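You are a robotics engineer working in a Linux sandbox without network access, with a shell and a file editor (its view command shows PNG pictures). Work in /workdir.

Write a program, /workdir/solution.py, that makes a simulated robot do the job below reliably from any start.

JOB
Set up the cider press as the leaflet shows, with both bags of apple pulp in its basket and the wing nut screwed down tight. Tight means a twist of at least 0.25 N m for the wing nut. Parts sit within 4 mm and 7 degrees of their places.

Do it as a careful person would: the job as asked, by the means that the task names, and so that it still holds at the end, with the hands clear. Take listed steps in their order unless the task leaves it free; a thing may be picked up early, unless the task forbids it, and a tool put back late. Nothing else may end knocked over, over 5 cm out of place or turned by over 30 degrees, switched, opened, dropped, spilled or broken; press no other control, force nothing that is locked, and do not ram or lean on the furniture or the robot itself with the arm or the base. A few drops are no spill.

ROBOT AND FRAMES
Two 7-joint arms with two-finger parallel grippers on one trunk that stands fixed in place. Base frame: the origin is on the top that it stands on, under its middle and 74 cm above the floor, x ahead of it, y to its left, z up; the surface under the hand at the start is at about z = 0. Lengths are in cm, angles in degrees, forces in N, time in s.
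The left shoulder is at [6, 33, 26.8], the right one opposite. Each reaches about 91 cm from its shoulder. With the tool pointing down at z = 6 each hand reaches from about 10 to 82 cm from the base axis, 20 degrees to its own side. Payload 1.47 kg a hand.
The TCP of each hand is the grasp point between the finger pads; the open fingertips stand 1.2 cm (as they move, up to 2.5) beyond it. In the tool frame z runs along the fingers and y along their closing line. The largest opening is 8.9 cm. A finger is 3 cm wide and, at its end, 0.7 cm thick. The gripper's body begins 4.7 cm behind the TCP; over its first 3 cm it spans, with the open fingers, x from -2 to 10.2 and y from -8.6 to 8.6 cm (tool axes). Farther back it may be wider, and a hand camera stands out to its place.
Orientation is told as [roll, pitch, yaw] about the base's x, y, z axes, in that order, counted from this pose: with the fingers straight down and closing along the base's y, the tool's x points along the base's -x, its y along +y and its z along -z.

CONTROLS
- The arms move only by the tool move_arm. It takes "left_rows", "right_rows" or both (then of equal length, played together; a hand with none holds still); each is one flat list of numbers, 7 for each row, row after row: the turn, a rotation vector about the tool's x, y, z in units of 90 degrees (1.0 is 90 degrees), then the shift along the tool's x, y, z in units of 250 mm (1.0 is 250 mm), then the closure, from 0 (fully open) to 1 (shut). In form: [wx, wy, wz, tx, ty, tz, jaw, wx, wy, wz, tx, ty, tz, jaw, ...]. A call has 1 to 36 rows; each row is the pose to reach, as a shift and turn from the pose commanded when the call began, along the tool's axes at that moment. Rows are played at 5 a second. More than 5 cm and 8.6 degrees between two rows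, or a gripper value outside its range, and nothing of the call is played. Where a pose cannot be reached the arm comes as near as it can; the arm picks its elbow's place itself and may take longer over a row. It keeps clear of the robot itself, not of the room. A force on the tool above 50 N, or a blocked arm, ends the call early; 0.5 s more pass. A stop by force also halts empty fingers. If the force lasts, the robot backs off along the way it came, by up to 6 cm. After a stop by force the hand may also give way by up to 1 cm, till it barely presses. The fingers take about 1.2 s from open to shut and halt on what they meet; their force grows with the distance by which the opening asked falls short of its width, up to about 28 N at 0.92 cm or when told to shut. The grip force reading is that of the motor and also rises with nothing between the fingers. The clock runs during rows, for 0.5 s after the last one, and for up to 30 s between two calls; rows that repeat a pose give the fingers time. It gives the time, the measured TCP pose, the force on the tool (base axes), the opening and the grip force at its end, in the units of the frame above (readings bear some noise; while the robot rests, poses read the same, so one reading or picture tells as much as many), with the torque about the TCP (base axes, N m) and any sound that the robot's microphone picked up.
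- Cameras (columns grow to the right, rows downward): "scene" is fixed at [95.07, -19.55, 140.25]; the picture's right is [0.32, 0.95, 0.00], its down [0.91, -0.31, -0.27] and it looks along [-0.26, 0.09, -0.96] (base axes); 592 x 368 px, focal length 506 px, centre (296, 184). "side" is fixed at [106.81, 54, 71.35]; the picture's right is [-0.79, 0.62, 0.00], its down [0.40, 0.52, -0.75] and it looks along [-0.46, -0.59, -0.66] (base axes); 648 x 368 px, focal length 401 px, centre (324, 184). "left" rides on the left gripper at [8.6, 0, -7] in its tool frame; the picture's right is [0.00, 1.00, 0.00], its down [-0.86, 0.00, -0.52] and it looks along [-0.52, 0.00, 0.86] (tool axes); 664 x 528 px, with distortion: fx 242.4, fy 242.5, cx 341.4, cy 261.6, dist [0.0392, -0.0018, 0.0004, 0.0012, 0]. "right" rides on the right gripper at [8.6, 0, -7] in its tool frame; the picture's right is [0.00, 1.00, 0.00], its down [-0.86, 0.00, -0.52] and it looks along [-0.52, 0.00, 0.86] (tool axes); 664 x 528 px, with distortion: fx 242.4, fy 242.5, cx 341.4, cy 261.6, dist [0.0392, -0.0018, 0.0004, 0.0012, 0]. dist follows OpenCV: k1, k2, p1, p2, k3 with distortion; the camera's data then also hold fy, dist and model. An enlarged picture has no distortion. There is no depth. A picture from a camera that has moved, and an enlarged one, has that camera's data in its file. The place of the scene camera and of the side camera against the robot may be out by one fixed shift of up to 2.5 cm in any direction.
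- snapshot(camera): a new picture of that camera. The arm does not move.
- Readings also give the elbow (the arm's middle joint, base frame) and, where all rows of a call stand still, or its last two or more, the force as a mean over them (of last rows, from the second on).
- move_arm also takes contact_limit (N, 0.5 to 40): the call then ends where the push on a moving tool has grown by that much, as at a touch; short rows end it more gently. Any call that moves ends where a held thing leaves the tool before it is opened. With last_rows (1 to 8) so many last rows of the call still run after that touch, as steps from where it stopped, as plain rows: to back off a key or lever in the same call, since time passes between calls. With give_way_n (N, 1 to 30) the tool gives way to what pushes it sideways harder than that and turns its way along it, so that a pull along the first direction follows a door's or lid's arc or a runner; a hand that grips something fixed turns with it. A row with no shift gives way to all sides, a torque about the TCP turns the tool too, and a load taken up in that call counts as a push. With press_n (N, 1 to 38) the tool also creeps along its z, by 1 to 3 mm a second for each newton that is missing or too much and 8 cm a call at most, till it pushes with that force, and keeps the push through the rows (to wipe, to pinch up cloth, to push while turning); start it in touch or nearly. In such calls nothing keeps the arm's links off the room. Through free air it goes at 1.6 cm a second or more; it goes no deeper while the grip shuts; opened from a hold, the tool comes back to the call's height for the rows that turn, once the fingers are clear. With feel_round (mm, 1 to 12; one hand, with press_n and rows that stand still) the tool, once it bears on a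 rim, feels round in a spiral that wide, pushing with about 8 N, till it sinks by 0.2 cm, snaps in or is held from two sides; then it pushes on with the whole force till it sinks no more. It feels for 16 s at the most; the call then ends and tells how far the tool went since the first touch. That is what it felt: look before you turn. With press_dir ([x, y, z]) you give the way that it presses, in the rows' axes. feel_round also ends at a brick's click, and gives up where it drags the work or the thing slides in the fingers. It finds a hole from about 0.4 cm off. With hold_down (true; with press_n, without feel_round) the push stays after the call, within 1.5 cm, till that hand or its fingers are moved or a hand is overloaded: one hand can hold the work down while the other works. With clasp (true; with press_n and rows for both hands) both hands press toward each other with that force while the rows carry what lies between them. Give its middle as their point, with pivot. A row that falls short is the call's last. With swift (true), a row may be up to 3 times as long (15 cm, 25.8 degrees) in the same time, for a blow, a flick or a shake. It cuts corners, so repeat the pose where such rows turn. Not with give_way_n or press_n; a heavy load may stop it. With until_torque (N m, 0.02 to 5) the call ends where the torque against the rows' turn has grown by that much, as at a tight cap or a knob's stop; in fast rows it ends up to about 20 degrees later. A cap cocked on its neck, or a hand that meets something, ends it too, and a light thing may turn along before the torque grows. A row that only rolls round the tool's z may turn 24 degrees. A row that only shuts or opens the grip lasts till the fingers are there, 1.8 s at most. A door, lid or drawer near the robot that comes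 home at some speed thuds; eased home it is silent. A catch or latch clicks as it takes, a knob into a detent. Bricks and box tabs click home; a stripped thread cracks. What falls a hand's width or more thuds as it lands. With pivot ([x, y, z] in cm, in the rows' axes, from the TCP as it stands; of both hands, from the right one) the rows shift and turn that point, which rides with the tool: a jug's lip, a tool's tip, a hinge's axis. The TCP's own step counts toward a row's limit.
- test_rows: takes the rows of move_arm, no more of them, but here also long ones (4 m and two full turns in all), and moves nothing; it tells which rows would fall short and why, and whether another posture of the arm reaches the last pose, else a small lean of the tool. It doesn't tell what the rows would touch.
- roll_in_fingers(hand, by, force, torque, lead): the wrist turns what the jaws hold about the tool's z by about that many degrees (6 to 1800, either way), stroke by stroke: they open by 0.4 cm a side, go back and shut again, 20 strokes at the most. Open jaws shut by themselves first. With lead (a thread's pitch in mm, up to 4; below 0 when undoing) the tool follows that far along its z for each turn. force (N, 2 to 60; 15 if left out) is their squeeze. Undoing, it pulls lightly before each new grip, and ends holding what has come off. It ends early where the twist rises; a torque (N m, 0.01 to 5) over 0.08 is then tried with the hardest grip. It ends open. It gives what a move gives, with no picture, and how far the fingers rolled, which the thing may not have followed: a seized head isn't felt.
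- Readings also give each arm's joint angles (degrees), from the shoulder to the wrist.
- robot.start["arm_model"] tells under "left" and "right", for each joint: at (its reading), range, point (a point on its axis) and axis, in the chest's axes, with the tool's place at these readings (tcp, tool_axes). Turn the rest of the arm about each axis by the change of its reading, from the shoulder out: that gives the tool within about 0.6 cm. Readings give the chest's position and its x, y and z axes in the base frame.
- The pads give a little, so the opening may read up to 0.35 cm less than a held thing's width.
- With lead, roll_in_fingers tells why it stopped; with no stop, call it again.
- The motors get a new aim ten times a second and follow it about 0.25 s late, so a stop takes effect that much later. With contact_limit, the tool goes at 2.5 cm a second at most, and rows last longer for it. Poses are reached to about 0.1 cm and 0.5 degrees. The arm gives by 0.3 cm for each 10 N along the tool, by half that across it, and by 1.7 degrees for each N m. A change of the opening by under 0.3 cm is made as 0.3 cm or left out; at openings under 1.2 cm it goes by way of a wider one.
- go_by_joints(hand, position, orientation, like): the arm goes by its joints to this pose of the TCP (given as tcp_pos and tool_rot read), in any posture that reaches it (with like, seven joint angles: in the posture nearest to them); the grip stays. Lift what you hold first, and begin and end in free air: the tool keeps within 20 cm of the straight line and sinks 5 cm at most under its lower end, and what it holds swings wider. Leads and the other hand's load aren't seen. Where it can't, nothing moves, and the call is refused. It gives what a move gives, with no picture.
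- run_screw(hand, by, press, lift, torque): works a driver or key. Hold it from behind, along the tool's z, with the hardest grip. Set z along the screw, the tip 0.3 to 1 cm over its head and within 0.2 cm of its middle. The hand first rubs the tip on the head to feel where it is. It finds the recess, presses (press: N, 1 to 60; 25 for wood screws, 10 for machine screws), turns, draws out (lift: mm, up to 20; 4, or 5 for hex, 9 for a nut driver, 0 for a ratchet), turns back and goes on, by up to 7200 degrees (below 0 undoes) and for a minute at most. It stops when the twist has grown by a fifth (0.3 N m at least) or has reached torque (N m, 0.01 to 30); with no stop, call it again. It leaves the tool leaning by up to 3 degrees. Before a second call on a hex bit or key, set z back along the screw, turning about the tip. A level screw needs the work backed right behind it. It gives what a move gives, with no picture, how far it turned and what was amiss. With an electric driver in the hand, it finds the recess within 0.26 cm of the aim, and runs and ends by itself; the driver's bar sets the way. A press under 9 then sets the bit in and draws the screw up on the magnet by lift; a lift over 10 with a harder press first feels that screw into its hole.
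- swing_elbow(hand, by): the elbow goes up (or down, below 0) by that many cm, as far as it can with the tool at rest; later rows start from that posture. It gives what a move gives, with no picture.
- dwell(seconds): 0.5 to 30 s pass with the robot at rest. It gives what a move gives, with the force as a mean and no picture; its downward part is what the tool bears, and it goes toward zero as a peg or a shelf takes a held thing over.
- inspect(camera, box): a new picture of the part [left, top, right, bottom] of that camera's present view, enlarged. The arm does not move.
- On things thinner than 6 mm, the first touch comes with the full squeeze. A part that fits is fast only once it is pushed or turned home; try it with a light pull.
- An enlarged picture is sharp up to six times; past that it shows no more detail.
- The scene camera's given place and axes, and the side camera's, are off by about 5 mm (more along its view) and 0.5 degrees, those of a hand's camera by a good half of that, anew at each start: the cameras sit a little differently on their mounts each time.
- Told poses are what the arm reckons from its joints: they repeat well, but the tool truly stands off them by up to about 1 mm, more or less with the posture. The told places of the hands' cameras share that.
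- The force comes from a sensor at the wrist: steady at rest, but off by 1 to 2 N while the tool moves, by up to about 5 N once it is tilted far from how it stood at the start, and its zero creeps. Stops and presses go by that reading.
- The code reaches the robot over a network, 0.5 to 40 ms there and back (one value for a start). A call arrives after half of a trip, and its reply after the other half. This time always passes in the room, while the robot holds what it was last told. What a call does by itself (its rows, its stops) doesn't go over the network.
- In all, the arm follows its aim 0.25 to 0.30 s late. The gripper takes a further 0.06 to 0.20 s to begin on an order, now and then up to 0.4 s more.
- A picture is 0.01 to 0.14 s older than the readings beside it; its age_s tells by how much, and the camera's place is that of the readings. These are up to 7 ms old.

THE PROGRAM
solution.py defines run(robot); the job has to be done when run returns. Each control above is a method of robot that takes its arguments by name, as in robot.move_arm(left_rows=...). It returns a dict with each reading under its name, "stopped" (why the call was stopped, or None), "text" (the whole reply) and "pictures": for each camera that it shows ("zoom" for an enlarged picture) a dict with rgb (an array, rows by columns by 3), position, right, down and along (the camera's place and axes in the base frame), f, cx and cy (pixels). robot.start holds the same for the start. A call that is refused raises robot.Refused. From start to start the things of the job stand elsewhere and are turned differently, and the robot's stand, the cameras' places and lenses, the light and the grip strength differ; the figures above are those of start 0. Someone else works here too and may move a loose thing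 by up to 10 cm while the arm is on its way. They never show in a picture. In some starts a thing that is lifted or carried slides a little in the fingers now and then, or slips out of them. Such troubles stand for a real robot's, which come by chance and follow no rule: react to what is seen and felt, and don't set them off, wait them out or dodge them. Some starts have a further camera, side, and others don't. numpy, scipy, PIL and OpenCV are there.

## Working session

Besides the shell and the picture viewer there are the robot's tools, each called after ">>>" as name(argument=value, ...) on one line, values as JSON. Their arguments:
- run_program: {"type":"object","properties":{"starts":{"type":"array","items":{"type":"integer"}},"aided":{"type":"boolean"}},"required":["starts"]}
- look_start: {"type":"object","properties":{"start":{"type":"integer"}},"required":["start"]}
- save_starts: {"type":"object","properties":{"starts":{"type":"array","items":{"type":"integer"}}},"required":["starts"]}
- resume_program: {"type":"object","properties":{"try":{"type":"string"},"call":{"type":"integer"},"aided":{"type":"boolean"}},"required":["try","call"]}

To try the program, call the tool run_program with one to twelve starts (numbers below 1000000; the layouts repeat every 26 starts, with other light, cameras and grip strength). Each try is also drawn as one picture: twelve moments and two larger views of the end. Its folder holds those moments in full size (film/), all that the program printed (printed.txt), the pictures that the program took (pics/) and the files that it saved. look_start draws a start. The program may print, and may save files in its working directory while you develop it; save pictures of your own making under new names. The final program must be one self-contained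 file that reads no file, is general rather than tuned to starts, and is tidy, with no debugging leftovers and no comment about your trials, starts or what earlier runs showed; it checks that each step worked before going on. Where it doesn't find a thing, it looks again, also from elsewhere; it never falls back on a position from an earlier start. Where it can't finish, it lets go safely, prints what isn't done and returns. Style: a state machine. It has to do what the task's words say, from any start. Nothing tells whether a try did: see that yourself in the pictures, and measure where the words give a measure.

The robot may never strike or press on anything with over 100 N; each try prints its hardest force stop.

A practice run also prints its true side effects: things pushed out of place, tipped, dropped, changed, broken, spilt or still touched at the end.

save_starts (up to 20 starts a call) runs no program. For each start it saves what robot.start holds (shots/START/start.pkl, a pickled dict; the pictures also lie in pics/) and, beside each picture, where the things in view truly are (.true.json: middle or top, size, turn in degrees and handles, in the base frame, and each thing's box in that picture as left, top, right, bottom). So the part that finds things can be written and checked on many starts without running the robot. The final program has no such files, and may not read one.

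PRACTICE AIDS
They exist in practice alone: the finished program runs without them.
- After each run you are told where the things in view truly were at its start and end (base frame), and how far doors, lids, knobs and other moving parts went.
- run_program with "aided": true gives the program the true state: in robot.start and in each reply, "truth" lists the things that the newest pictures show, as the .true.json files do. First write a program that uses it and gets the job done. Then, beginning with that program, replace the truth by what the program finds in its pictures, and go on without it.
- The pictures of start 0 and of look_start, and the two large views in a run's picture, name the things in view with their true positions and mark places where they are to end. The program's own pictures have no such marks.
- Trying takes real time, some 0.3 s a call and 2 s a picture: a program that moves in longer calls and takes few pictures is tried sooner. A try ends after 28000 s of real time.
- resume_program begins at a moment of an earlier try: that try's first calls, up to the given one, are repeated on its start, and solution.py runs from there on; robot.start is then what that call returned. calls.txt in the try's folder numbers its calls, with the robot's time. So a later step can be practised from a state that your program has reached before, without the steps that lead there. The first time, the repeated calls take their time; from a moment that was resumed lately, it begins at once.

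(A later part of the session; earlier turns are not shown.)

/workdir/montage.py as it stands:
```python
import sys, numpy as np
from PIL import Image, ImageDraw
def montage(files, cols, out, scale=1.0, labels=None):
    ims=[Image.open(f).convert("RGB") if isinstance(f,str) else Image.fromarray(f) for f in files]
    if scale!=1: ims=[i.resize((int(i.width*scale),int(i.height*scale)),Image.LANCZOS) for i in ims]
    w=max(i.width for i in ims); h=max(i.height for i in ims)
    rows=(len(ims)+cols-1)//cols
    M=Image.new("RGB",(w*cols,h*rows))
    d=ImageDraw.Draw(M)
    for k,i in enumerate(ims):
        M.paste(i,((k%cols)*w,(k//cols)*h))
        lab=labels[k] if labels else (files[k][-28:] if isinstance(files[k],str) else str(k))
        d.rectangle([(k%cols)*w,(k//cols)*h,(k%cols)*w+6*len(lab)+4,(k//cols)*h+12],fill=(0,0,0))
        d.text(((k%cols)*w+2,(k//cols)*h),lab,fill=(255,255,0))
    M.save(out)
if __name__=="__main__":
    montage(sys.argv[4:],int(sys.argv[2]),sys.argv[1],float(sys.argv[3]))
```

```bash
cd /workdir && cat dev/p4.py
```

```text
# ---------------------------------------------------------------- seeing

TONE_AXES = np.array([[0.33, 1.0, -0.4], [0.34, -1.0, -0.4], [0.33, 0.0, 0.8]], np.float32)
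TONE_SPREAD = np.array([0.42, 0.11, 0.13])
COLOURS = {"black": (4.05, 0.0, 0.0), "grey": (5.15, 0.02, -0.02), "paper": (5.3, 0.03, -0.08), "brass": (4.8, 0.23, -0.63),
           "burlap": (4.84, 0.16, -0.29), "beech": (4.85, 0.18, -0.31), "oak": (4.86, 0.27, -0.33), "walnut": (4.66, 0.26, -0.23),
           "crimson": (4.52, 0.5, -0.23), "red": (4.68, 0.53, -0.25)}
EDGE_CONTRAST = 0.07


def camera_pose(picture):
    pose = np.eye(4)
    pose[:3] = np.c_[picture["right"], picture["down"], picture["along"], picture["position"]]
    return pose


def sample(image, pixels):
    """The image's values at pixel places, in an array of any shape."""
    places = pixels.astype(np.float32).reshape(len(pixels), -1, 2)
    return cv2.remap(image, places, None, cv2.INTER_LINEAR, borderMode=cv2.BORDER_REPLICATE).reshape(*pixels.shape[:-1], -1)


def blocked(planes, points, eye, shrink):
    """Which of the lines from the points to the eye pass through one of the convex bodies."""
    normals, offsets = planes[..., :3].reshape(-1, 3), planes[..., 3].ravel() + shrink
    here = (points.astype(np.float32) @ normals.T + offsets).reshape(len(points), *planes.shape[:2])
    there = (eye.astype(np.float32) @ normals.T + offsets).reshape(planes.shape[:2])
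    crossing = here / (here - there + 1e-9)
    enter, leave = np.where(here > 0, crossing, 0).max(2), np.where(there > 0, crossing, 1).min(2)
    return ((enter < leave) & ~((here > 0) & (there > 0)).any(2)).any(1)


class View:
    """An undistorted picture and the place of its camera; `screens` are the poses and planes of things in the way."""

    def __init__(self, picture, mount_error=np.eye(4), screens=()):
        self.told = camera_pose(picture)
        self.pose = self.told @ mount_error
        self.f, self.centre = picture["f"], np.array([picture["cx"], picture["cy"]]) - 0.5
        self.rgb = cv2.GaussianBlur(picture["rgb"].astype(np.float32), (0, 0), 0.8)
        self.tones = np.log(self.rgb + 25) @ TONE_AXES
        self.size = np.array(self.rgb.shape[1::-1])
        self.screens = list(screens)
        self.maps = {}

    def pixels(self, local):
        """Where points that are given in the camera's frame lie in the picture."""
        return self.f * local[..., :2] / np.maximum(local[..., 2:], 0.5) + self.centre

    def project(self, points):
        return self.pixels(moved(inverse(self.pose), points))

    def scale(self, point):
        """Pixels to the cm at a point."""
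        return self.f / max(3.0, (point - self.pose[:3, 3]) @ self.pose[:3, 2])

    def holds(self, pixels, border=4):
        return ((pixels > border) & (pixels < self.size - 1 - border)).all(-1)

    def shows(self, points, things):
        """Which points lie in the picture with none of the things in front of them."""
        shown = self.holds(self.project(points))
        screens = [(thing.pose, thing.shape.planes, 0.07) for thing in things] + [(*screen, -0.15) for screen in self.screens]
        for pose, planes, shrink in screens:
            if shown.any():
                back = inverse(pose)
                shown[shown] = ~blocked(planes, moved(back, points[shown]), moved(back, self.pose[None, :3, 3])[0], shrink)
        return shown

    def edges(self, thing, others=()):
        """The edges of a thing that show: points and directions in its own frame, and weights."""
        point, direction, one, other, size = thing.shape.edges.transpose(1, 0, 2)
        sight = unit(moved(inverse(thing.pose), self.pose[None, :3, 3]) - point)
        a, b = (one * sight).sum(1), (other * sight).sum(1)
        outline = (a > 0) != (b > 0)
        crease = (np.minimum(a, b) > 0.05) & ((one * other).sum(1) < 0.7)
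        weight = np.where(outline, 1.0, 0.5 * crease) * size[:, 0] * np.linalg.norm(np.cross(direction, sight), axis=1)
        keep = np.flatnonzero(weight > 0.01)
        keep = keep[self.shows(moved(thing.pose, point[keep]), [thing, *others])]
        return point[keep], direction[keep], weight[keep]

    def across(self, pose, points, directions):
        """Pixels of edge points, and the unit vectors along and across the edge there."""
        pixels = self.project(moved(pose, points))
        along = unit(self.project(moved(pose, points + 0.05 * directions)) - pixels)
        return pixels, along, along[..., ::-1] * [1, -1]

    def nearest_edges(self, pixels, along, across, blur):
        """How far across the picture's own edge lies from each of the pixels, and how sure that is, from 0 to 1."""
        step = max(1.0, blur / 3)
        offsets = np.arange(-math.ceil(2.5 * blur / step) - 2, math.ceil(2.5 * blur / step) + 3) * step
        places = pixels[:, None, None] + offsets[:, None, None] * across[:, None, None] + np.arange(-1, 2)[:, None] * 1.5 * step * along[:, None, None]
        tones = sample(self.tones, places)
        rise = np.linalg.norm((tones[:, 2:] - tones[:, :-2]).mean(2), axis=2)
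        drift = np.linalg.norm((tones[:, 2:-2, 2] - tones[:, 2:-2, 0]), axis=2) / 1.5
        before, here, after = rise[:, :-2], rise[:, 1:-1], rise[:, 2:]
        peak = (here >= before) & (here > after) & (drift < 0.6 * here)
        where = offsets[2:-2] + step * 0.5 * (before - after) / np.minimum(before - 2 * here + after, -1e-6)
        where = np.where(peak, where, 0)
        pull = peak * here ** 2 / (here ** 2 + EDGE_CONTRAST ** 2) * np.exp(-0.5 * (where / blur) ** 2)
        best = np.argmax(pull * np.sqrt(here), axis=1)[:, None]
        return np.take_along_axis(where, best, 1)[:, 0], np.take_along_axis(pull, best, 1)[:, 0]

    def edge_maps(self, shrink):
        """For each of eight directions, how clearly an edge runs that way near each pixel of the shrunk picture."""
        if shrink not in self.maps:
            tones = cv2.resize(self.tones, None, fx=1 / shrink, fy=1 / shrink, interpolation=cv2.INTER_AREA)
            slope = (cv2.Sobel(tones, -1, 1, 0) + 1j * cv2.Sobel(tones, -1, 0, 1)) / 4
            doubled = (slope ** 2).sum(2)
            strength, angle = np.abs(doubled) / (np.abs(doubled) + 2 * EDGE_CONTRAST ** 2), np.angle(doubled)
            maps = [(strength * np.maximum(0, np.cos(angle - k * math.pi / 4)) ** 2).astype(np.float32) for k in range(8)]
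            maps = np.array([cv2.GaussianBlur(0.5 * (each + cv2.dilate(each, np.ones((3, 3)))), (0, 0), 0.8) for each in maps])
            self.maps[shrink] = maps - 0.5 * np.roll(maps, 4, axis=0)
        return self.maps[shrink]

    def colour_match(self, thing, shifts=np.zeros((1, 3)), others=()):
        """How well the picture has the thing's colours when the thing is moved by each of the shifts, from 0 to 1."""
        points = moved(thing.pose, np.array([point for _, point in thing.shape.patches]))
        colours = np.array([COLOURS[colour] for colour, _ in thing.shape.patches])
        shown = self.shows(points + [0, 0, 0.1], others) if len(shifts) == 1 else np.ones(len(points), bool)
        if not shown.any():
            return np.full(len(shifts), 0.5)
        pixels = self.project(points[shown] + shifts[:, None])
        spread = TONE_SPREAD + np.abs(colours[shown]) * [0, 0.12, 0.12]
        match = np.exp(-0.5 * (((sample(self.tones, pixels) - colours[shown]) / spread) ** 2).sum(2))
        return (match * self.holds(pixels)).mean(1)

    def edge_match(self, thing, shifts, step, others=()):
        """How well the picture has the thing's edges when the thing is moved by each of the shifts, which lie `step` apart."""
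        points, directions, weights = self.edges(thing, others)
        if len(points) < 5:
            return np.zeros(len(shifts))
        picks = np.searchsorted(np.cumsum(weights), (np.arange(90) + 0.5) / 90 * weights.sum())
        across = self.across(thing.pose, points[picks], directions[picks])[2]
        bins = np.round(np.arctan2(across[:, 1], across[:, 0]) / (math.pi / 8)).astype(int) % 8
        shrink = 1.5 ** max(0, round(math.log(step * self.scale(thing.pose[:3, 3]) / 3, 1.5)))
        maps = self.edge_maps(shrink)
        local = moved(inverse(self.pose) @ thing.pose, points[picks]) + (shifts @ self.pose[:3, :3])[:, None]
        cells = np.clip((self.pixels(local) + 0.5) / shrink, 0, np.array(maps.shape[:0:-1]) - 1).astype(int)
        return maps[bins, cells[..., 1], cells[..., 0]].mean(1)


def nudge(values):
    """The pose of a shift in cm and a turn in degrees, given as six numbers."""
    pose = frame(*values[:3])
    pose[:3, :3] = Rotation.from_rotvec(values[3:6], degrees=True).as_matrix()
    return pose


def fit(arrange, leeway, blurs, others=()):
    """Least squares fit of model edges to picture edges.

    `arrange(values)` sets the poses of things and views from the values and gives the (view, thing) pairs to compare.
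    `leeway` is how far each value is expected to stray from zero, `blurs` how far in cm an edge is sought, step by step.
    Gives the values and the share of the edges that was found.
    """
    leeway = np.array(leeway, float)
    values, free = np.zeros(len(leeway)), np.flatnonzero(leeway)
    for count, blur in enumerate(blurs):
        pairs = arrange(values)
        if count % 3 == 0:
            edges = [view.edges(thing, [t for t in {*others, *(t for v, t in pairs if v is view)} if t is not thing]) for view, thing in pairs]
        rows = []
        for (view, thing), (points, directions, weights) in zip(pairs, edges):
            if len(points):
                scale = view.scale(moved(thing.pose, points).mean(0))
                pixels, along, across = view.across(thing.pose, points, directions)
                offset, sure = view.nearest_edges(pixels, along, across, max(1.0, blur * scale))
                rows.append((view, thing, points, pixels, across / scale, offset / scale, weights * sure, weights))
        if not rows:
            return values, 0.0
        slopes = []
        for k in free:
            arrange(values + 0.01 * np.eye(len(values))[k])
            slopes.append(np.concatenate([((view.project(moved(thing.pose, points)) - pixels) * across).sum(1) / 0.01
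                                          for view, thing, points, pixels, across, *_ in rows]))
        offset, trust, weights = (np.concatenate([row[k] for row in rows]) for k in (5, 6, 7))
        slopes, prior = np.array(slopes), max(blur, 0.12) ** 2 / leeway[free] ** 2
        values[free] += np.linalg.solve((slopes * trust) @ slopes.T + np.diag(prior), (slopes * trust) @ offset - prior * values[free])
    arrange(values)
    return values, trust.sum() / weights.sum()


BLURS = (0.5, 0.4, 0.3, 0.2, 0.15, 0.1, 0.08, 0.08, 0.08)


def fit_thing(views, thing, leeway, others=(), blurs=BLURS):
    """Moves a thing to where the views show it; tells how well it matches."""
    start = thing.pose

    def arrange(values):
        thing.pose = start @ nudge(values)
        return [(view, thing) for view in views]

    return fit(arrange, leeway, blurs, others)[1]


def stitch(pictures, whole, zoom):
    """One picture, `zoom` times the size of `whole`, from enlarged pictures of its parts."""
    joined = {**whole, **{key: whole[key] * zoom for key in ("f", "cx", "cy")}}
    joined["rgb"] = cv2.resize(whole["rgb"], None, fx=zoom, fy=zoom, interpolation=cv2.INTER_CUBIC)
    size = joined["rgb"].shape[1::-1]
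    for picture in pictures:
        k = joined["f"] / picture["f"]
        warp = np.array([[k, 0, joined["cx"] - 0.5 - k * (picture["cx"] - 0.5)], [0, k, joined["cy"] - 0.5 - k * (picture["cy"] - 0.5)]])
        inside = cv2.warpAffine(np.ones(picture["rgb"].shape[:2], np.float32), warp, size) > 0.999
        patch = cv2.warpAffine(picture["rgb"], warp, size)[inside]
        exposure = np.median((joined["rgb"][inside] + 1.0) / (patch + 1.0), axis=0)
        joined["rgb"][inside] = np.minimum(patch * exposure, 255)
    return joined


def mosaic(robot, camera):
    """A sharp picture of all that a camera sees."""
    height, width = robot.start["pictures"][camera]["rgb"].shape[:2]
    boxes = [[0, 0, width, height]] + [[max(0, width * i // 3 - 2), max(0, height * j // 3 - 2), min(width, width * (i + 1) // 3 + 2),
                                        min(height, height * (j + 1) // 3 + 2)] for i in range(3) for j in range(3)]
    whole, *pictures = (robot.inspect(camera=camera, box=box)["pictures"]["zoom"] for box in boxes)
    return stitch(pictures, whole, 3)


def grid(reach, step, axes=((1, 0, 0), (0, 1, 0))):
    """Shifts up to `reach` either way along two axes."""
    steps = np.arange(-round(reach / step), round(reach / step) + 1) * step
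    return np.stack(np.meshgrid(steps, steps), -1).reshape(-1, 2) @ np.array(axes, float)


def likely_poses(view, name, poses, shifts, step, others=(), count=1):
    """The best of all the poses, each tried at every shift; no two of them are nearly the same."""
    rated = []
    for pose in poses:
        trial = Thing(name, pose)
        colour = view.colour_match(trial, shifts)
        worth = np.flatnonzero(colour > (0.2 if len(shifts) > 1000 else -1))
        if len(worth):
            scores = view.edge_match(trial, shifts[worth], step, others) * (0.5 + colour[worth])
            rated += [(scores[k], frame(*shifts[worth[k]]) @ pose) for k in np.argsort(-scores)[:6 * count - 5]]
    best = []
    for _, pose in sorted(rated, key=lambda entry: -entry[0]):
        if all(np.linalg.norm((pose - other)[:3, 3]) > 3 * step or pose[:3, 0] @ other[:3, 0] < 0.9 for other in best):
            best.append(pose)
            if len(best) == count:
                break
    return best


def close_in(view, thing, step, others=()):
    """Moves a standing thing to where the view shows it, from within about `step`; tells how well it matches."""
    yaws = np.array([0, -1, 1, -2, 2]) * 5 * step if thing.shape.symmetry < ANY_TURN else [0]
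    for pose in likely_poses(view, thing.name, [thing.pose @ frame(yaw=yaw) for yaw in yaws], grid(step, step / 3), step / 3, others):
        thing.pose = pose
    edges = fit_thing([view], thing, (1, 1, 0, 0, 0, 5 * (len(yaws) > 1)), others, step * np.array([0.5, 0.4, 0.3, 0.25, 0.2, 0.2]))
    return edges * (0.6 + 0.4 * min(1.0, view.colour_match(thing, others=others)[0] / 0.6))


def search(view, name, centres, reach, z, others=(), count=8):
    """Every place within `reach` of the centres where a standing thing may be, as (match, thing), the best first."""
    step = SHAPES[name].search_step
    poses = [frame(x, y, z, yaw) for x, y in centres if view.holds(view.project(np.array([[x, y, z]])), -150).all()
             for yaw in SHAPES[name].yaws]
    things = [Thing(name, pose) for pose in likely_poses(view, name, poses, grid(reach, step), step, others, count)]
    return sorted(((close_in(view, thing, step, others), thing) for thing in things), key=lambda entry: -entry[0])


def locate(view, thing, reach, others, leeway):
    """Moves a thing to where a close view shows it, from within `reach`; tells how well it matches."""
    yaws = (0, -5, 5, -10, 10) if thing.shape.symmetry < ANY_TURN else (0,)
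    for pose in likely_poses(view, thing.name, [thing.pose @ frame(yaw=yaw) for yaw in yaws], grid(reach, 0.25), 0.25, others):
        thing.pose = pose
    edges = fit_thing([view], thing, leeway, others, BLURS[1:])
    return edges * (0.6 + 0.4 * min(1.0, view.colour_match(thing, others=others)[0] / 0.5))


def locate_in_jaws(view, thing, tool, others):
    """Moves a held thing to where the view shows it; it may have slid and turned between the pads."""
    held = inverse(tool) @ thing.pose
    turned = [tool @ nudge([0, 0, 0, 0, turn, 0]) @ held for turn in np.arange(-12, 13, 3)]
    results = []
    for start in [thing.pose] + likely_poses(view, thing.name, turned, grid(2.0, 0.2, tool[:3, [0, 2]].T), 0.2, others, 2):
        def arrange(values):
            thing.pose = tool @ nudge(values) @ inverse(tool) @ start
            return [(view, thing)]

        match = fit(arrange, (0.4, 0.1, 0.4, 0.5, 3, 1.5), BLURS[2:], others)[1]
        results.append((match - 0.02 * apart(thing.pose, tool @ held)[0], thing.pose))
    match, thing.pose = max(results, key=lambda result: result[0])
    return match


def overlap(thing, others):
    """Whether a thing would stand where one of the others does."""
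    points = moved(thing.pose, np.array([point for _, point in thing.shape.patches])) * [1, 1, 0]
    heights = Relief([body for other in others for body in other.bodies()]).headroom(points[:, None], 0.2)
    return (heights < 0).mean() > 0.3


def spout_turn(views, pose):
    """By how much the pan's pose has to be turned for the spout to lie where the views show it."""
    def match(yaw):
        spout, rim = Thing("pan spout", pose @ frame(yaw=yaw)), [Thing("pan rim", pose)]
        return sum(view.edge_match(spout, np.zeros((1, 3)), 0.25, rim)[0] + 0.3 * view.colour_match(spout, others=rim)[0] for view in views)

    return max(np.arange(-180, 180, 2.5), key=match)


def calibrate_cameras(shots, pan, others):
    """From (hand, view) pairs of the pan, find its pose and correct each hand's camera mount; gives the pose and the match."""
    hands, views = list(dict.fromkeys(hand for hand, _ in shots)), [view for _, view in shots]
    rows, places = [np.eye(2 + 3 * len(hands))[2:] * 0.2], [np.zeros(3 * len(hands))]
    for hand, view in shots:
        rim = Thing("pan rim", pan)
        if locate(view, rim, 3.5, others, (0.3, 0.3, 0.3, 0, 0, 0)) > 0.4:
            rows.append(np.hstack([np.eye(3, 2)] + [-view.pose[:3, :3] * (other is hand) for other in hands]))
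            places.append(rim.pose[:3, 3])
    solution = np.linalg.lstsq(np.concatenate(rows), np.concatenate(places), rcond=None)[0]
    errors = [hand.mount_error @ frame(*shift) for hand, shift in zip(hands, solution[2:].reshape(-1, 3))]
    thing = Thing("pan rim", frame(*solution[:2]))
    start = thing.pose

    def arrange(values):
        thing.pose = start @ frame(*values[:2], 0, values[2])
        for hand, error, change in zip(hands, errors, values[3:].reshape(-1, 6)):
            hand.mount_error = error @ nudge(change)
        for hand, view in shots:
            view.pose = view.told @ hand.mount_error
        return [(view, thing) for view in views]

    arrange(np.zeros(3 + 6 * len(hands)))
    thing.name, start = "pan", start @ frame(yaw=spout_turn(views, start))
    match = fit(arrange, [0.3, 0.3, 3] + [0.3] * 6 * len(hands), (0.15, 0.15, 0.12, 0.1, 0.1, 0.08, 0.08, 0.08, 0.08), others)[1]
    return thing.pose, match
```

```bash
cd /workdir && cat dev/p5.py dev/dbg.py dev/truth.py dev/lib.py
```

```text
# ---------------------------------------------------------------- how each part is held and where it goes

@dataclass
class Kind:
    seats: list          # x, y, z and yaw of its places in the press frame
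    grips: list          # (cost, tool pose in the part's frame)
    width: float         # between the pads
    spread: float        # opening to go down over it
    release: float       # opening to let go of it
    aside: float = 0.0   # how far outward it is kept on the way down
    near: float = 1.5    # height over its place at which it is lined up with it
    drop: float = 0.0    # height over its place from which it has to be let go
    bias: tuple = (0, 0)  # how far outward, and toward the gripped end, it is let go
    stand: float = 0.0   # height at which it stands in a holder


def grips(x, y, low, heading, tilts, width, depth):
    """Tool poses that put a point `depth` behind the fingertips over x, y, with the pads' lowest corner at `low`."""
    found, tip = [], finger_reach(width)
    for tilt in tilts:
        pose = tool_frame([x, y, low], heading, tilt)
        pose[:2, 3] -= (tip - depth) * pose[:2, 2]
        pose[2, 3] += tip * abs(pose[2, 2]) + 1.5 * abs(pose[2, 0])
        found.append((abs(tilt - tilts[0]) / 8, pose))
    return found


UPRIGHT = (0, -10, 10, -20, 20, -30, 30)
KINDS = {
    "drain plate": Kind([(0, 0, 4.5, 0)], grips(0.24, 0, 0.7, 0, (37, 42), 2.6, 1.2), 2.5, 4.6, 3.6),
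    "basket half": Kind([(0, 0, 4.5, 0), (0, 0, 4.5, 180)], [g for s in (1, -1) for g in grips(6.3, 0, 6.1, 90 * s, (-22, 22), 1.2, 2.0)],
                        1.2, 3.2, 2.3, aside=1.0, near=3.0),
    "staple": Kind([(0, 8, 11.3, 0), (0, -8, 11.3, 0)], grips(0, 0, 2.8, 0, UPRIGHT, 0.8, 0.7), 0.8, 2.4, 1.8, near=3.0, drop=0.6, stand=0.6),
    "bag": Kind([(0, 0, 5.1, 0), (0, 0, 5.1, 180)], [g for s in (1, -1) for g in grips(2.85, 3.3 * s, 5.9, 90 * s, (3, 12, 20), 4.9, 0.7)],
                4.9, 7.0, 7.5, aside=-0.1, near=4.2, drop=3.7, bias=(0.4, -0.3)),
    "half-moon plate": Kind([(0, 0, 12.1, 0), (0, 0, 12.1, 180)],
                            [g for s in (1, -1) for g in grips(3, 2.1 * s, 1.4, 90 * s, (15, 25), 1.5, 0.8)
                             + grips(3, -2.1 * s, 1.4, 90 * s, (-22, -32), 1.5, 0.8)], 1.55, 3.2, 2.2, near=3.2, drop=1.2),
    "block": Kind([(0, 2.4, 14.9, 0), (0, -2.4, 14.9, 0)],
                  grips(2.8, 0, 1.0, 0, (0, 10, 20), 2.6, 0.8) + grips(-2.8, 0, 1.0, 0, (-12, -20, -30), 2.6, 0.8), 2.6, 4.2, 3.2, aside=0.6),
    "thrust plate": Kind([(0, 0, 17.5, 0)], grips(0, 0, 0.75, 0, UPRIGHT, 2.9, 0.7), 3.0, 4.8, 3.9),
    "washer": Kind([(0, 0, 19.5, 0)], grips(0, 0, -0.35, 0, UPRIGHT[:5], 3.4, 0.55), 3.4, 5.2, 4.4, stand=1.2),
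    "wing nut": Kind([(0, 0, 21.0, 0)], grips(0, 0, 1.9, 0, UPRIGHT, 3.2, 0.7), 3.2, 5.0, 4.2),
}


@dataclass
class Plan:
    cost: float
    part: Thing
    hand: Hand
    grip: np.ndarray     # the tool in the part's frame
    seat: tuple
    place: np.ndarray    # the part in the press frame


def guess_parts(view, name, others):
    """Where a wide view may show parts of a kind, as (match, part)."""
    stand = KINDS[name].stand
    guesses = [(match * (0.75 if stand else 1), part) for match, part in search(view, name, TABLE, 12, TRAY_FLOOR, others, 10)]
    for match, both in search(view, name + " with holder", TABLE, 12, stand, others, 10) if stand else ():
        guesses.append((match, Thing(name, both.pose, holder=Thing(name + " holder", both.pose))))
    return guesses


def entry_height(name):
    """Height over its place from which a part comes straight down."""
    return 4.5 if name == "staple" else SPINDLE_TOP + 1.2 - KINDS[name].seats[0][2]


def make_plan(part, seats, pan, hands, relief):
    """The easiest way to take a part and bring it to one of the seats, with either hand; None if there is none."""
    kind, symmetry = KINDS[part.name], part.shape.symmetry
    turns = np.array([frame(yaw=360 * k / symmetry) for k in range(symmetry)])
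    ends = [(seat, frame(*seat) @ frame(yaw=yaw)) for seat in seats
            for yaw in np.arange(0, 360, 360 / (ANY_TURN if part.name == "wing nut" else symmetry))]
    options = []
    for cost, grip in kind.grips:
        takes = part.pose @ turns @ grip
        puts = pan.pose @ np.array([raised(place, kind.drop) for _, place in ends]) @ grip
        above = raised(puts, entry_height(part.name) + 0.8 - kind.drop)
        take_room, put_room = relief.crowding(takes, kind.spread), relief.crowding(puts, kind.release)
        for hand in hands:
            take = take_room + np.maximum(hand.strain(takes, relief), hand.strain(raised(takes, 7), relief))
            put = put_room + np.maximum(hand.strain(puts, relief), hand.strain(above, relief))
            way = np.linalg.norm(takes[0, :2, 3] - hand.chain.shoulder[:2]) / 25
            for i in np.argsort(take)[:3]:
                for j in np.argsort(put)[:3]:
                    swing = abs(wrap(heading_of(takes[i]) - heading_of(puts[j]))) / 180
                    options.append((Plan(cost + take[i] + put[j] + way + swing, part, hand, turns[i] @ grip, *ends[j]), takes[i], above[j]))
    for plan, take, over in sorted(options, key=lambda option: option[0].cost)[:40]:
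        outline = np.r_[gripper_skin(kind.width), moved(inverse(plan.grip), part.shape.corners)]
        if np.isfinite(plan.cost) and plan.hand.flight(take, over, relief, outline):
            return plan
    return None


# ---- dev only: logging against the practice aid
import pickle, time
np.set_printoptions(suppress=True, precision=2, linewidth=200)
DBG = dict(truth=[], log=[], time=0, job=None, known={})
class Spy:
    def __init__(self, robot): self._r = robot; self.start = robot.start; self.Refused = robot.Refused
    def __getattr__(self, name):
        f = getattr(self._r, name)
        def call(**k):
            r = f(**k); DBG["time"] = r.get("time_s", DBG["time"])
            if name == "inspect":
                if k["box"][:2] == [0, 0] or DBG.get("last") != ("inspect", k["camera"]) or k["camera"] != "scene": DBG["truth"] = []
                DBG["truth"] = list({(t["name"], tuple(t["centre"])): t for t in DBG["truth"] + r.get("truth", [])}.values())
            DBG["last"] = (name, k.get("camera"))
            if r.get("stopped") and "contact_limit" not in k and name != "roll_in_fingers": print("      !", name, r["stopped"])
            for key in r:
                if "sound" in key and r[key]: print("      sound", r[key])
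            return r
        return call
def say(*a): print("     ", *a)
def trace(job, state):
    DBG["job"] = job
    print("[%.0f s, cpu %.0f] %s" % (DBG["time"], time.process_time(), state.__name__), *[h.joints[[0, 2]].round(0) for h in job.hands], flush=True)
def show_plan(job):
    p = job.plan; take = p.part.pose @ p.grip
    print("   PLAN", p.part.name, p.hand.side, "cost %.1f" % p.cost, "at", p.part.pose[:3, 3], "h %.0f t %.0f" % (heading_of(take), tilt_of(take)), "put h %.0f" % heading_of(job.pan.pose @ p.place @ p.grip), p.seat)
def rel(a, b, sym):
    d = inverse(a) @ b
    return "%5.2f %5.2f %5.2f y%5.1f t%4.1f" % (*d[:3, 3], 0 if sym == ANY_TURN else wrap(yaw_of(d) * sym) / sym, lean_of(d))
def note(tag, view, thing, match, others=(), before=None):
    name = thing.name.replace(" with holder", "").replace(" rim", ""); sym = thing.shape.symmetry
    ts = true_things(DBG["truth"]); c = [t for t in ts if t.name == name]
    if name == "washer": sym = ANY_TURN
    line = "    %-7s %-18s m %.2f" % (tag, thing.name, match)
    if before is not None: line += " | moved " + rel(before, thing.pose, sym)
    if c:
        t = min(c, key=lambda t: np.linalg.norm(moved(t.pose, t.shape.corners).mean(0) - thing.corners().mean(0)))
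        line += " | err " + rel(t.pose, thing.pose, sym)[:-6] + " tilt %d/%.0f" % (t.tilt, lean_of(thing.pose))
        pans = [p for p in ts if p.name == "pan"]
        if tag == "verify" and pans: line += " | TRUE " + rel(pans[0].pose @ inverse(DBG["job"].pan.pose) @ before, t.pose, sym)[:-6]
    if tag != "cal" or DBG.get("lastline") != line[:32]: print(line)
    DBG["lastline"] = line[:32]
    rgb = view.picture["rgb"]
    DBG["log"].append(dict(tag=tag, time=DBG["time"], cam={**view.picture, "rgb": cv2.imencode(".jpg", rgb, [1, 95])[1]}, pose=view.pose, screens=view.screens, name=thing.name, after=thing.pose, before=before,
                           match=match, others=[(o.name, o.pose) for o in others], truth=DBG["truth"]))
_init = View.__init__
def _keep(self, picture, *a): _init(self, picture, *a); self.picture = picture
View.__init__ = _keep
_run = run
def run(robot):
    try: _run(Spy(robot))
    finally: pickle.dump(DBG["log"], open("log.pkl", "wb"))


# ---- dev only: poses from the practice aid
TRUE_NAMES={"press pan":("pan",-90,0.51),"drain plate":("drain plate",0,0),"basket half":("basket half",90,3.55),"lock staple":("staple",-90,0),
 "apple pulp bag":("bag",90,2.95),"half-moon plate":("half-moon plate",90,2.95),"press block":("block",-90,0),"thrust plate":("thrust plate",0,0),
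 "brass washer":("washer",-90,0),"wing nut":("wing nut",0,0),"press leaflet":("leaflet",-90,0)}
def true_things(truth):
    out=[]
    for t in truth:
        if t["name"] not in TRUE_NAMES: continue
        n,dy,off=TRUE_NAMES[t["name"]]
        z=0 if n in("pan","leaflet") else t["centre"][2]-t["size"][2]/2
        th=Thing(n,frame(*t["centre"][:2],z,t["yaw"]+dy)@frame(-off)); th.tilt=t["tilt"]; out.append(th)
    return out
def with_holders(ts):
    return ts+[Thing(t.name+" holder",t.pose.copy()) for t in ts if t.name in("staple","washer") and t.pose[2,3]<3]
def start_truth(i):
    import json,pickle
    s=pickle.load(open(f'/workdir/shots/{i}/start.pkl','rb')); seen={}
    for c in s['pictures']:
        for t in json.load(open(f'/workdir/shots/{i}/pics/000_{c}.true.json'))['things']: seen[(t['name'],tuple(t['centre']))]=t
    return s,true_things(seen.values())
import sys,pickle,time,glob,os
sys.path.insert(0,'/workdir')
for _f in ("p1","p2","p3","p4","p5","truth"): exec(compile(open(f'/workdir/dev/{_f}.py').read(),_f,'exec'))
from montage import montage
np.set_printoptions(suppress=True,precision=2,linewidth=200)
DATA={int(p.split("start")[1].split("/")[0]):p for p in glob.glob('/workdir/runs/02[67]_*/views.pkl')}
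def load(k):
    d=pickle.load(open(DATA.get(k,k),'rb'))
    for v in d["views"]: v["cam"]["rgb"]=cv2.imdecode(v["cam"]["rgb"],1)
    seen={(t["name"],tuple(t["centre"])):t for v in d["views"] for t in v["truth"]}
    seen.update({(t["name"],tuple(t["centre"])):t for t in d["start"]["truth"] if t["name"]=="press leaflet" and not any(k[0]==t["name"] for k in seen)})
    d["things"]=with_holders(true_things(seen.values())); return d
def hand_view(v,err=np.eye(4)):
    return View(v["cam"],err,[(v["tool"],planes_of(gripper_bodies(v["opening"])[:-2]))])
def draw(view,things,others=(),up=1,im=None,col=None):
    if im is None: im=cv2.resize(view.rgb.astype(np.uint8),None,fx=up,fy=up,interpolation=cv2.INTER_CUBIC)
    for t in things:
        p,d,w=view.edges(t,[o for o in [*things,*others] if o is not t])
        if len(p):
            for u in (view.project(moved(t.pose,p))+0.5)*up-0.5: cv2.circle(im,(int(u[0]*16),int(u[1]*16)),14,col or (0,255,0),-1,cv2.LINE_AA,4)
    return im
def crop(im,view,thing,up=1,pad=0.8,size=590):
    uv=(view.project(moved(thing.pose,thing.shape.corners))+.5)*up; lo,hi=uv.min(0),uv.max(0); c=(lo+hi)/2; r=(hi-lo).max()/2+pad*view.scale(thing.pose[:3,3])*up
    s=size/(2*r); return cv2.warpAffine(im,np.array([[s,0,size/2-s*c[0]],[0,s,size/2-s*c[1]]]),(size,size),flags=cv2.INTER_LINEAR)
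def section(views,poses,rs,zs,angles=np.arange(0,360,6)):
    acc=np.zeros((len(zs),len(rs)))
    for V,P in zip(views,poses):
        g=np.sqrt(cv2.Sobel(V.tones,-1,1,0)**2+cv2.Sobel(V.tones,-1,0,1)**2).sum(2)[...,None]/8; g=g/(g+.05)
        R,Z,A=np.meshgrid(rs,zs,np.radians(angles)); pts=np.stack([R*np.cos(A),R*np.sin(A),Z],-1)
        acc+=sample(g,V.project(moved(P,pts.reshape(-1,3)).reshape(len(zs),-1,3))).reshape(len(zs),len(rs),-1).mean(2)
    return acc/len(views)
def show(acc,rs,zs,s):
    a=(acc-acc.min())/(acc.max()-acc.min()); im=cv2.applyColorMap((a*255).astype(np.uint8),cv2.COLORMAP_TURBO)[::-1,:,::-1]; im=cv2.resize(im,None,fx=s,fy=s,interpolation=cv2.INTER_CUBIC)
    for r in np.arange(math.ceil(rs[0]*2)/2,rs[-1],.5): x=int(((r-rs[0])/(rs[1]-rs[0])+.5)*s); cv2.line(im,(x,0),(x,9999),(255,255,255),1); cv2.putText(im,"%.1f"%r,(x+2,im.shape[0]-4),0,.5,(255,255,255))
    for z in np.arange(math.ceil(zs[0]*2)/2,zs[-1],.5): y=im.shape[0]-int(((z-zs[0])/(zs[1]-zs[0])+.5)*s); cv2.line(im,(0,y),(9999,y),(255,255,255),1); cv2.putText(im,"%.1f"%z,(2,y-2),0,.5,(255,255,255))
    return im
RES=pickle.load(open('dev/cal.pkl','rb'))
def plane(views,poses,o,ex,ey,us,vs,edge=True):
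    acc=0;n=0
    U,W=np.meshgrid(us,vs); pts=np.array(o)+U[...,None]*np.array(ex)+W[...,None]*np.array(ey)
    for V,P in zip(views,poses):
        if not hasattr(V,'g'): g=np.sqrt(cv2.Sobel(V.tones,-1,1,0)**2+cv2.Sobel(V.tones,-1,0,1)**2).sum(2)[...,None]/8; V.g=g/(g+.05)
        acc=acc+sample(V.g if edge else V.rgb,V.project(moved(P,pts.reshape(-1,3))).reshape(len(vs),-1,2))
    return acc/len(views)
def pre_views(keys=None):
  for k in keys or sorted(DATA):
    d=load(k); x,p=RES[k]
    for v in d["views"]:
        if not v["tag"].endswith("pre"): continue
        n=v["tag"][:-4]; V=hand_view(v,nudge(x[:6] if v["side"]=="left" else x[6:12]))
        t=min([t for t in d["things"] if t.name==n],key=lambda t:np.linalg.norm(V.project(moved(t.pose,t.shape.corners)).mean(0)-V.size/2))
        yield k,n,V,Thing(n,t.pose.copy()),[o for o in d["things"] if o is not t and np.linalg.norm(o.pose[:2,3]-t.pose[:2,3])<15],v
def scene_of(d):
    return View(stitch([v["cam"] for v in d["views"] if v["tag"]=="mosaic"],d["start"]["pictures"]["scene"],3))
def logs(run,tag=None,name=None):
    L=pickle.load(open(glob.glob(f'/workdir/runs/{run}*/log.pkl')[0],'rb')); out=[]
    for e in L:
        if (tag is None or e["tag"] in tag) and (name is None or e["name"].startswith(name)):
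            e["cam"]["rgb"]=cv2.imdecode(e["cam"]["rgb"],1); V=View(e["cam"],screens=e["screens"]); V.pose=e["pose"]; e["view"]=V
            e["thing"]=Thing(e["name"],e["after"]); e["others"]=[Thing(*o) for o in e["others"]]
            n=e["name"].replace(" with holder","").replace(" rim",""); e["trues"]=true_things(e["truth"]); c=[t for t in e["trues"] if t.name==n]
            e["true"]=min(c,key=lambda t:np.linalg.norm(t.corners().mean(0)-e["thing"].corners().mean(0))) if c else None
            out.append(e)
    return out
def rel(a,b,sym=1):
    d=inverse(a)@b; return np.r_[d[:3,3],0 if sym==ANY_TURN else wrap(yaw_of(d)*sym)/sym,lean_of(d)]
```

```bash
cd /workdir && cat dev/p6.py
```

```text
# ---------------------------------------------------------------- the job

CALIBRATION_VIEWS = ((-110, 0, 31, 0), (-55, -15, 30, 0), (0, 0, 33, 10), (0, 0, 33, -10), (55, -15, 30, 0), (110, 0, 31, 0))
PROBES = [(0, 0), *arc(0.17, steps=4)[:-1], *arc(0.33, 30, 390, 6)[:-1]]
STANDING = (0.5, 0.5, 0.3, 2, 2, 4)
NUT_TORQUE, NUT_PITCH_MM, NUT_SEAT = 0.4, 2.0, 19.9
MOST_SETBACKS = 14


class Job:
    """The state machine. Each state is a method that returns the next state; a Trouble leads to `recover`."""

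    def __init__(self, robot):
        self.robot = robot
        self.hands = [Hand(robot, "left"), Hand(robot, "right")]
        self.pan = self.leaflet = self.plan = None
        self.loose, self.seated, self.holders = [], [], []
        self.held = None                    # the carried part in the tool frame
        self.scene_shift = np.eye(4)
        self.tight = False
        self.setbacks = 0

    def run(self):
        state = self.prepare
        while state:
            trace(self, state)  #dbg
            try:
                state = state()
            except (Trouble, self.robot.Refused) as trouble:
                print(f"Setback in '{state.__name__}': {trouble}.")
                self.setbacks += 1
                state = self.recover if self.setbacks <= MOST_SETBACKS else self.withdraw if self.setbacks < MOST_SETBACKS + 3 else self.report

    # ---- what is known of the table

    def things(self, *but):
        return [thing for thing in (self.pan, self.leaflet, *self.seated, *self.loose) if thing and thing not in but]

    def relief(self, *but):
        return Relief([body for thing in self.things(*but) + self.holders for body in thing.bodies()])

    def free_seats(self, name):
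        return [seat for seat in KINDS[name].seats if not any((part.name, part.seat) == (name, seat) for part in self.seated)]

    def missing(self, name):
        return len(self.free_seats(name)) - sum(part.name == name for part in self.loose)

    def move_press(self, pose):
        for part in self.seated:
            part.pose = pose @ inverse(self.pan.pose) @ part.pose
        self.pan.pose = pose

    # ---- moving and looking

    def fly(self, hand, goal):
        """Bring one hand to a pose while the other keeps out of the way."""
        relief = self.relief()
        for other in self.hands:
            if other is not hand:
                other.park(relief)
        hand.fly(goal, relief, None if self.held is None else moved(self.held, self.plan.part.shape.corners))

    def lookouts(self):
        """Wide views of the table, each from another place."""
        for hand in self.hands:
            hand.park(self.relief())
        view = View(mosaic(self.robot, "scene"))
        view.pose = self.scene_shift @ view.pose
        yield view
        for radius, bearing, tilt in ((34, 8, 0), (46, -35, -15), (46, 20, -15), (50, -10, -25)):
            for hand in self.hands:
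                self.fly(hand, hand.polar(radius, bearing, 44, tilt))
                yield hand.view(mosaic(self.robot, hand.side))

    def sight(self, hand, part, reach):
        """Look for a loose part near where it is thought to be; True if it is there."""
        sought = Thing(part.name + " with holder" * bool(part.holder), part.pose)
        leeway = np.multiply(STANDING, (1, 1, 0.3, 0, 0, 1) if part.holder else 1)
        view = hand.look(sought.corners(), reach + 1)
        match = locate(view, sought, reach, self.things(part), leeway)
        note("sight", view, sought, match, self.things(part), part.pose)  #dbg
        if match < 0.5:
            return False
        part.pose = sought.pose if lean_of(sought.pose) > 2.5 else frame(*sought.pose[:3, 3], yaw_of(sought.pose))
        if part.holder:
            part.holder.pose = part.pose
        return True

    def look_down_on(self, thing, hands):
        """Bring the camera of the nearest hand over a thing, unless it already has a good view; gives that hand."""
        hand = min(hands, key=lambda hand: np.linalg.norm(hand.chain.shoulder - thing.pose[:3, 3]))
        if not hand.overlooks(thing.corners()):
            self.fly(hand, hand.viewpoint(thing.corners().mean(0), self.relief()))
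        return hand

    def check_press(self, hand, load=()):
        """Update the pan's place from where the hand is; True if it is about where it was."""
        view, pan = hand.look(self.pan.corners(), 1.0), Thing("pan", self.pan.pose)
        match = fit_thing([view], pan, (0.2, 0.2, 0, 0, 0, 1), [*self.seated, *load], BLURS[2:])
        note("press", view, pan, match, [*self.seated, *load], self.pan.pose)  #dbg
        if match > 0.4:
            self.move_press(pan.pose)
        return match > 0.4

    def holding(self):
        return self.held is not None and abs(self.plan.hand.opening - KINDS[self.plan.part.name].width) < 0.5

    def check_load(self):
        """See how the carried part sits between the fingers."""
        hand, part = self.plan.hand, self.plan.part
        if not self.holding():
            raise Trouble(f"the {part.name} has slipped out")
        seen = Thing(part.name, hand.pose @ self.held)
        view = hand.look(seen.corners(), 1.5)
        match = locate_in_jaws(view, seen, hand.pose, self.things())
        note("load", view, seen, match, self.things(), hand.pose @ self.held)  #dbg
        if match < 0.35:
            raise Trouble(f"the {part.name} cannot be made out between the fingers")
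        self.held = inverse(hand.pose) @ seen.pose
        return seen

    def let_go(self, opening):
        hand = self.plan.hand
        hand.set_opening(opening, 3)
        self.held = None
        hand.follow([raised(hand.pose, 3)], 1.5)

    def target(self, height, outward=0.0, along=0.0, probe=(0, 0)):
        """The tool pose that holds the carried part level, at a height over its place."""
        plan = self.plan
        x, y, _, yaw = plan.seat
        axes = (self.pan.pose @ frame(yaw=math.degrees(math.atan2(y, x)) if y else yaw))[:2, :2]
        shift = axes @ np.add([outward, along * np.sign(plan.grip[1, 3])], probe)
        place = self.pan.pose @ plan.place
        if plan.part.shape.symmetry == ANY_TURN:
            place = place @ frame(yaw=yaw_of(plan.grip @ self.held))
        return frame(*shift, height) @ place @ inverse(self.held)

    def height_left(self):
        """How high the carried part is over its place."""
        return (self.plan.hand.pose @ self.held)[2, 3] - self.plan.seat[2]

    def lower(self, height, enough, outward=0.0, along=0.0, pace=0.25):
        """Lower the carried part to a height over its place; where it lands higher than `enough`, try again a little to the side."""
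        hand = self.plan.hand
        for probe in PROBES:
            hand.settle(self.target(self.height_left(), outward, along, probe), 0.5)
            touched = hand.feel(self.target(height, outward, along, probe), 4.0, pace)
            if not self.holding():
                raise Trouble(f"the {self.plan.part.name} has slipped out")
            say("lower", height, probe, touched, "left %.2f" % self.height_left(), hand.force)  #dbg
            if not touched or self.height_left() < enough:
                return
            self.check_load()
            if self.height_left() < enough:
                return
            hand.follow([raised(hand.pose, 0.6)], 0.5)
        raise Trouble(f"the {self.plan.part.name} does not go down to its place")

    # ---- states

    def prepare(self):
        for hand in self.hands:
            hand.closure = 0.0
            hand.follow([raised(hand.pose, max(0, 38 - hand.pose[2, 3]))])
            hand.unfold(hand.rest)
        return self.find_press

    def find_press(self):
        """Find the pan, and the leaflet, which the arms have to keep clear of."""
        found = None
        for count, view in enumerate(self.lookouts()):
            for match, leaflet in search(view, "leaflet", TABLE[2:4] + TABLE[8:10], 14, 0)[:1] if not self.leaflet else ():
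                note("leaflet", view, leaflet, match)  #dbg
                self.leaflet = leaflet if match > 0.6 else None
            for match, rim in search(view, "pan rim", TABLE, 12, 0)[:1] if not found else ():
                note("pan", view, rim, match)  #dbg
                found, self.pan_seen_afar = (rim if match > 0.4 else None), count == 0
            if found and (self.leaflet or count >= 2):
                break
        if not found:
            print("The press pan is not to be seen.")
            return self.withdraw
        if not self.pan:
            self.pan = Thing("pan", found.pose)
        elif np.linalg.norm((found.pose - self.pan.pose)[:3, 3]) < 1.0 and self.check_press(self.look_down_on(self.pan, self.hands)):
            return self.find_parts
        self.move_press(frame(*found.pose[:3, 3], yaw_of(self.pan.pose)))
        return self.calibrate

    def calibrate(self):
        """Look at the pan from many sides, to learn both where it stands and how the hands' cameras truly sit."""
        shots, middle = [], self.pan.pose[:3, 3].copy()
        for hand in self.hands:
            for aim in CALIBRATION_VIEWS:
                goal = hand.aimed(middle, *aim)
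                if hand.flight(hand.pose, goal, self.relief(), hand.outline()):
                    self.fly(hand, goal)
                    shots.append((hand, hand.look(self.pan.corners(), 2.5)))
        if not shots:
            raise Trouble("the pan is out of reach")
        views, rims = [view for _, view in shots], [Thing("pan rim", self.pan.pose) for _ in shots]
        for view, rim in zip(views, rims):
            locate(view, rim, 3.5, (), (0.5, 0.5, 0, 0, 0, 0))
        self.move_press(frame(*np.median([rim.pose[:3, 3] for rim in rims], axis=0), yaw_of(self.pan.pose)))
        for name in ("pan rim", "pan"):
            if name == "pan":
                self.move_press(self.pan.pose @ frame(yaw=spout_turn(views, self.pan.pose)))
            pan, start = Thing(name, self.pan.pose), self.pan.pose
            errors = {hand: hand.mount_error for hand in self.hands}

            def arrange(values):
                pan.pose = start @ frame(*values[12:14], 0, values[14])
                for k, hand in enumerate(self.hands):
                    hand.mount_error = errors[hand] @ nudge(values[6 * k:6 * k + 6])
                for hand, view in shots:
                    view.pose = view.told @ hand.mount_error
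                return [(view, pan) for view in views]

            match = fit(arrange, [0.3] * 14 + [3 * (name == "pan")], (0.6, *BLURS) if name == "pan rim" else BLURS[2:], self.seated)[1]
            self.move_press(pan.pose)
            for view in views: note("cal", view, pan, match)  #dbg
        if match < 0.5:
            for hand in self.hands:
                hand.mount_error = np.eye(4)
            self.pan = self.pan if self.seated else None
            raise Trouble("the views of the pan do not agree")
        if self.pan_seen_afar:
            self.scene_shift = frame(*self.pan.pose[:3, 3] - middle) @ self.scene_shift
        return self.find_parts

    def find_parts(self):
        """Find every part that is still to go on, and confirm each from close by."""
        self.holders = [holder for holder in self.holders if not any(part.holder is holder for part in self.loose)]
        self.loose = []
        for view in self.lookouts():
            guesses = [guess for name in KINDS if self.missing(name) for guess in guess_parts(view, name, self.things())]
            guesses = [part for match, part in sorted(guesses, key=lambda guess: -guess[0]) if match > 0.4]
            while True:
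                picked = []
                for part in guesses:
                    if self.missing(part.name) and not overlap(part, self.things()):
                        picked.append(part)
                        self.loose.append(part)
                if not picked:
                    break
                for part in sorted(picked, key=lambda part: -part.pose[1, 3]):
                    guesses.remove(part)
                    self.confirm(part)
            if not any(map(self.missing, KINDS)):
                return self.choose
        print("Not to be seen:", ", ".join(filter(self.missing, KINDS)))
        return self.choose

    def confirm(self, part):
        try:
            there = self.sight(self.look_down_on(part, self.hands), part, 2.0) and not overlap(part, self.things(part))
        except OutOfReach:
            there = False
        if not there:
            self.loose.remove(part)
        elif part.holder:
            self.holders.append(part.holder)

    def choose(self):
        """Take up the leaflet's next step."""
        name = next((name for name in KINDS if self.free_seats(name)), None)
        if name is None:
            return self.tighten
        plans = [make_plan(part, self.free_seats(name), self.pan, self.hands, self.relief(part)) for part in self.loose if part.name == name]
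        self.plan = min(filter(None, plans), key=lambda plan: plan.cost, default=None)
        if not self.plan:
            print(f"There is no {name} that can be taken to its place.")
            return self.withdraw
        show_plan(self)  #dbg
        return self.approach

    def approach(self):
        part, hand = self.plan.part, self.plan.hand
        hand.closure = 1 - KINDS[part.name].spread / FULL_OPENING
        self.fly(hand, raised(part.pose @ self.plan.grip, 7))
        expected = part.pose
        if not self.sight(hand, part, 1.5):
            raise Trouble(f"the {part.name} is not where it was")
        gap, turn = apart(expected, part.pose)
        return self.grasp if gap < 0.8 and turn < 8 else self.choose

    def grasp(self):
        part, hand = self.plan.part, self.plan.hand
        take = part.pose @ self.plan.grip
        hand.settle(raised(take, 6))
        if hand.feel(take):
            if hand.pose[2, 3] > take[2, 3] + 0.5:
                raise Trouble(f"the fingers met something above the {part.name}")
            hand.follow([raised(hand.pose, 0.3)], 0.5)
        hand.set_opening(0, 1)
        self.held = inverse(self.plan.grip)
        say("width", hand.opening)  #dbg
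        if not self.holding():
            self.held = None
            raise Trouble(f"the fingers missed the {part.name}")
        self.loose.remove(part)
        hand.follow([raised(hand.pose, 4)], 2)
        return self.carry

    def carry(self):
        name, hand = self.plan.part.name, self.plan.hand
        self.check_load()
        self.fly(hand, self.target(entry_height(name), KINDS[name].aside))
        if not self.check_press(hand, [self.check_load()]):
            raise Trouble("the press is not where it was")
        return self.place

    def place(self):
        part, hand, kind = self.plan.part, self.plan.hand, KINDS[self.plan.part.name]
        entry = entry_height(part.name)
        hand.settle(self.target(entry, kind.aside))
        if entry - 2.2 > kind.near:
            self.lower(entry - 2.2, entry - 2.0, kind.aside)
            self.lower(kind.near, kind.near + 0.3, kind.aside, pace=0.5)
            self.check_load()
        sunk = (hand.pose @ inverse(self.plan.grip) - hand.pose @ self.held)[2, 3]
        self.lower(max(-0.5, kind.drop - sunk) if kind.drop else -0.5, kind.drop + 0.35, *kind.bias)
        part.pose, part.seat, part.holder = hand.pose @ self.held, self.plan.seat, None
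        self.seated.append(part)
        self.let_go(kind.release)
        return self.choose if part.name == "wing nut" else self.verify

    def verify(self):
        """Look whether the part that was just let go sits in its place."""
        part, hand = self.plan.part, self.plan.hand
        part.pose = self.pan.pose @ self.plan.place
        self.fly(hand, hand.viewpoint(self.pan.pose[:3, 3], self.relief()))
        self.seated.remove(part)
        self.check_press(hand, [part])
        part.pose = place = self.pan.pose @ self.plan.place
        view = hand.look(part.corners(), 2.0)
        match = locate(view, part, 0.5, self.things(), (0.3, 0.3, 0.3, 2, 2, 4))
        note("verify", view, part, match, self.things(), place)  #dbg
        part.pose = place
        self.seated.append(part)
        return self.choose

    def tighten(self):
        nut, hand = self.seated[-1], self.plan.hand
        pose = tool_frame(nut.pose[:3, 3], heading_of(hand.pose))
        pose = raised(pose, KINDS["wing nut"].grips[0][1][2, 3] + 0.2)
        hand.set_opening(KINDS["wing nut"].spread)
        hand.settle(raised(pose, 3))
        if hand.feel(pose):
            raise Trouble("the fingers met something above the wing nut")
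        for _ in range(5):
            reply = hand.read(self.robot.roll_in_fingers(hand=hand.side, by=1800, force=15, torque=NUT_TORQUE, lead=NUT_PITCH_MM))
            say(reply["stopped"], reply["fingers rolled"], hand.pose[:3, 3] - pose[:3, 3], hand.force)  #dbg
            if "rose to the torque" in (reply["stopped"] or ""):
                self.tight = True
                break
        hand.closure = 1 - KINDS["wing nut"].spread / FULL_OPENING
        hand.follow([raised(hand.pose, 4)], 1.5)
        return self.withdraw

    def clear_hands(self):
        """Put back what is carried, and bring both hands to rest."""
        if self.plan:
            part, hand = self.plan.part, self.plan.hand
            if self.holding():
                self.fly(hand, raised(part.pose @ inverse(self.held), 4))
                hand.feel(raised(part.pose @ inverse(self.held), -0.5), 4.0, 0.25)
                self.loose.append(part)
            if hand.closure > 0.99:
                hand.set_opening(max(hand.opening + 1.0, KINDS[part.name].release), 3)
            self.held = None
        for hand in self.hands:
            hand.park(self.relief())

    def recover(self):
        self.clear_hands()
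        return self.find_press

    def withdraw(self):
        self.clear_hands()
        return self.report

    def report(self):
        undone = [f"{len(self.free_seats(name))} x {name} not in place" for name in KINDS if self.free_seats(name)]
        undone += ["wing nut not tight"] * (not self.tight)
        print("Not done: " + "; ".join(undone) + "." if undone else "The press is set up and the wing nut is tight.")


def run(robot):
    Job(robot).run()
```

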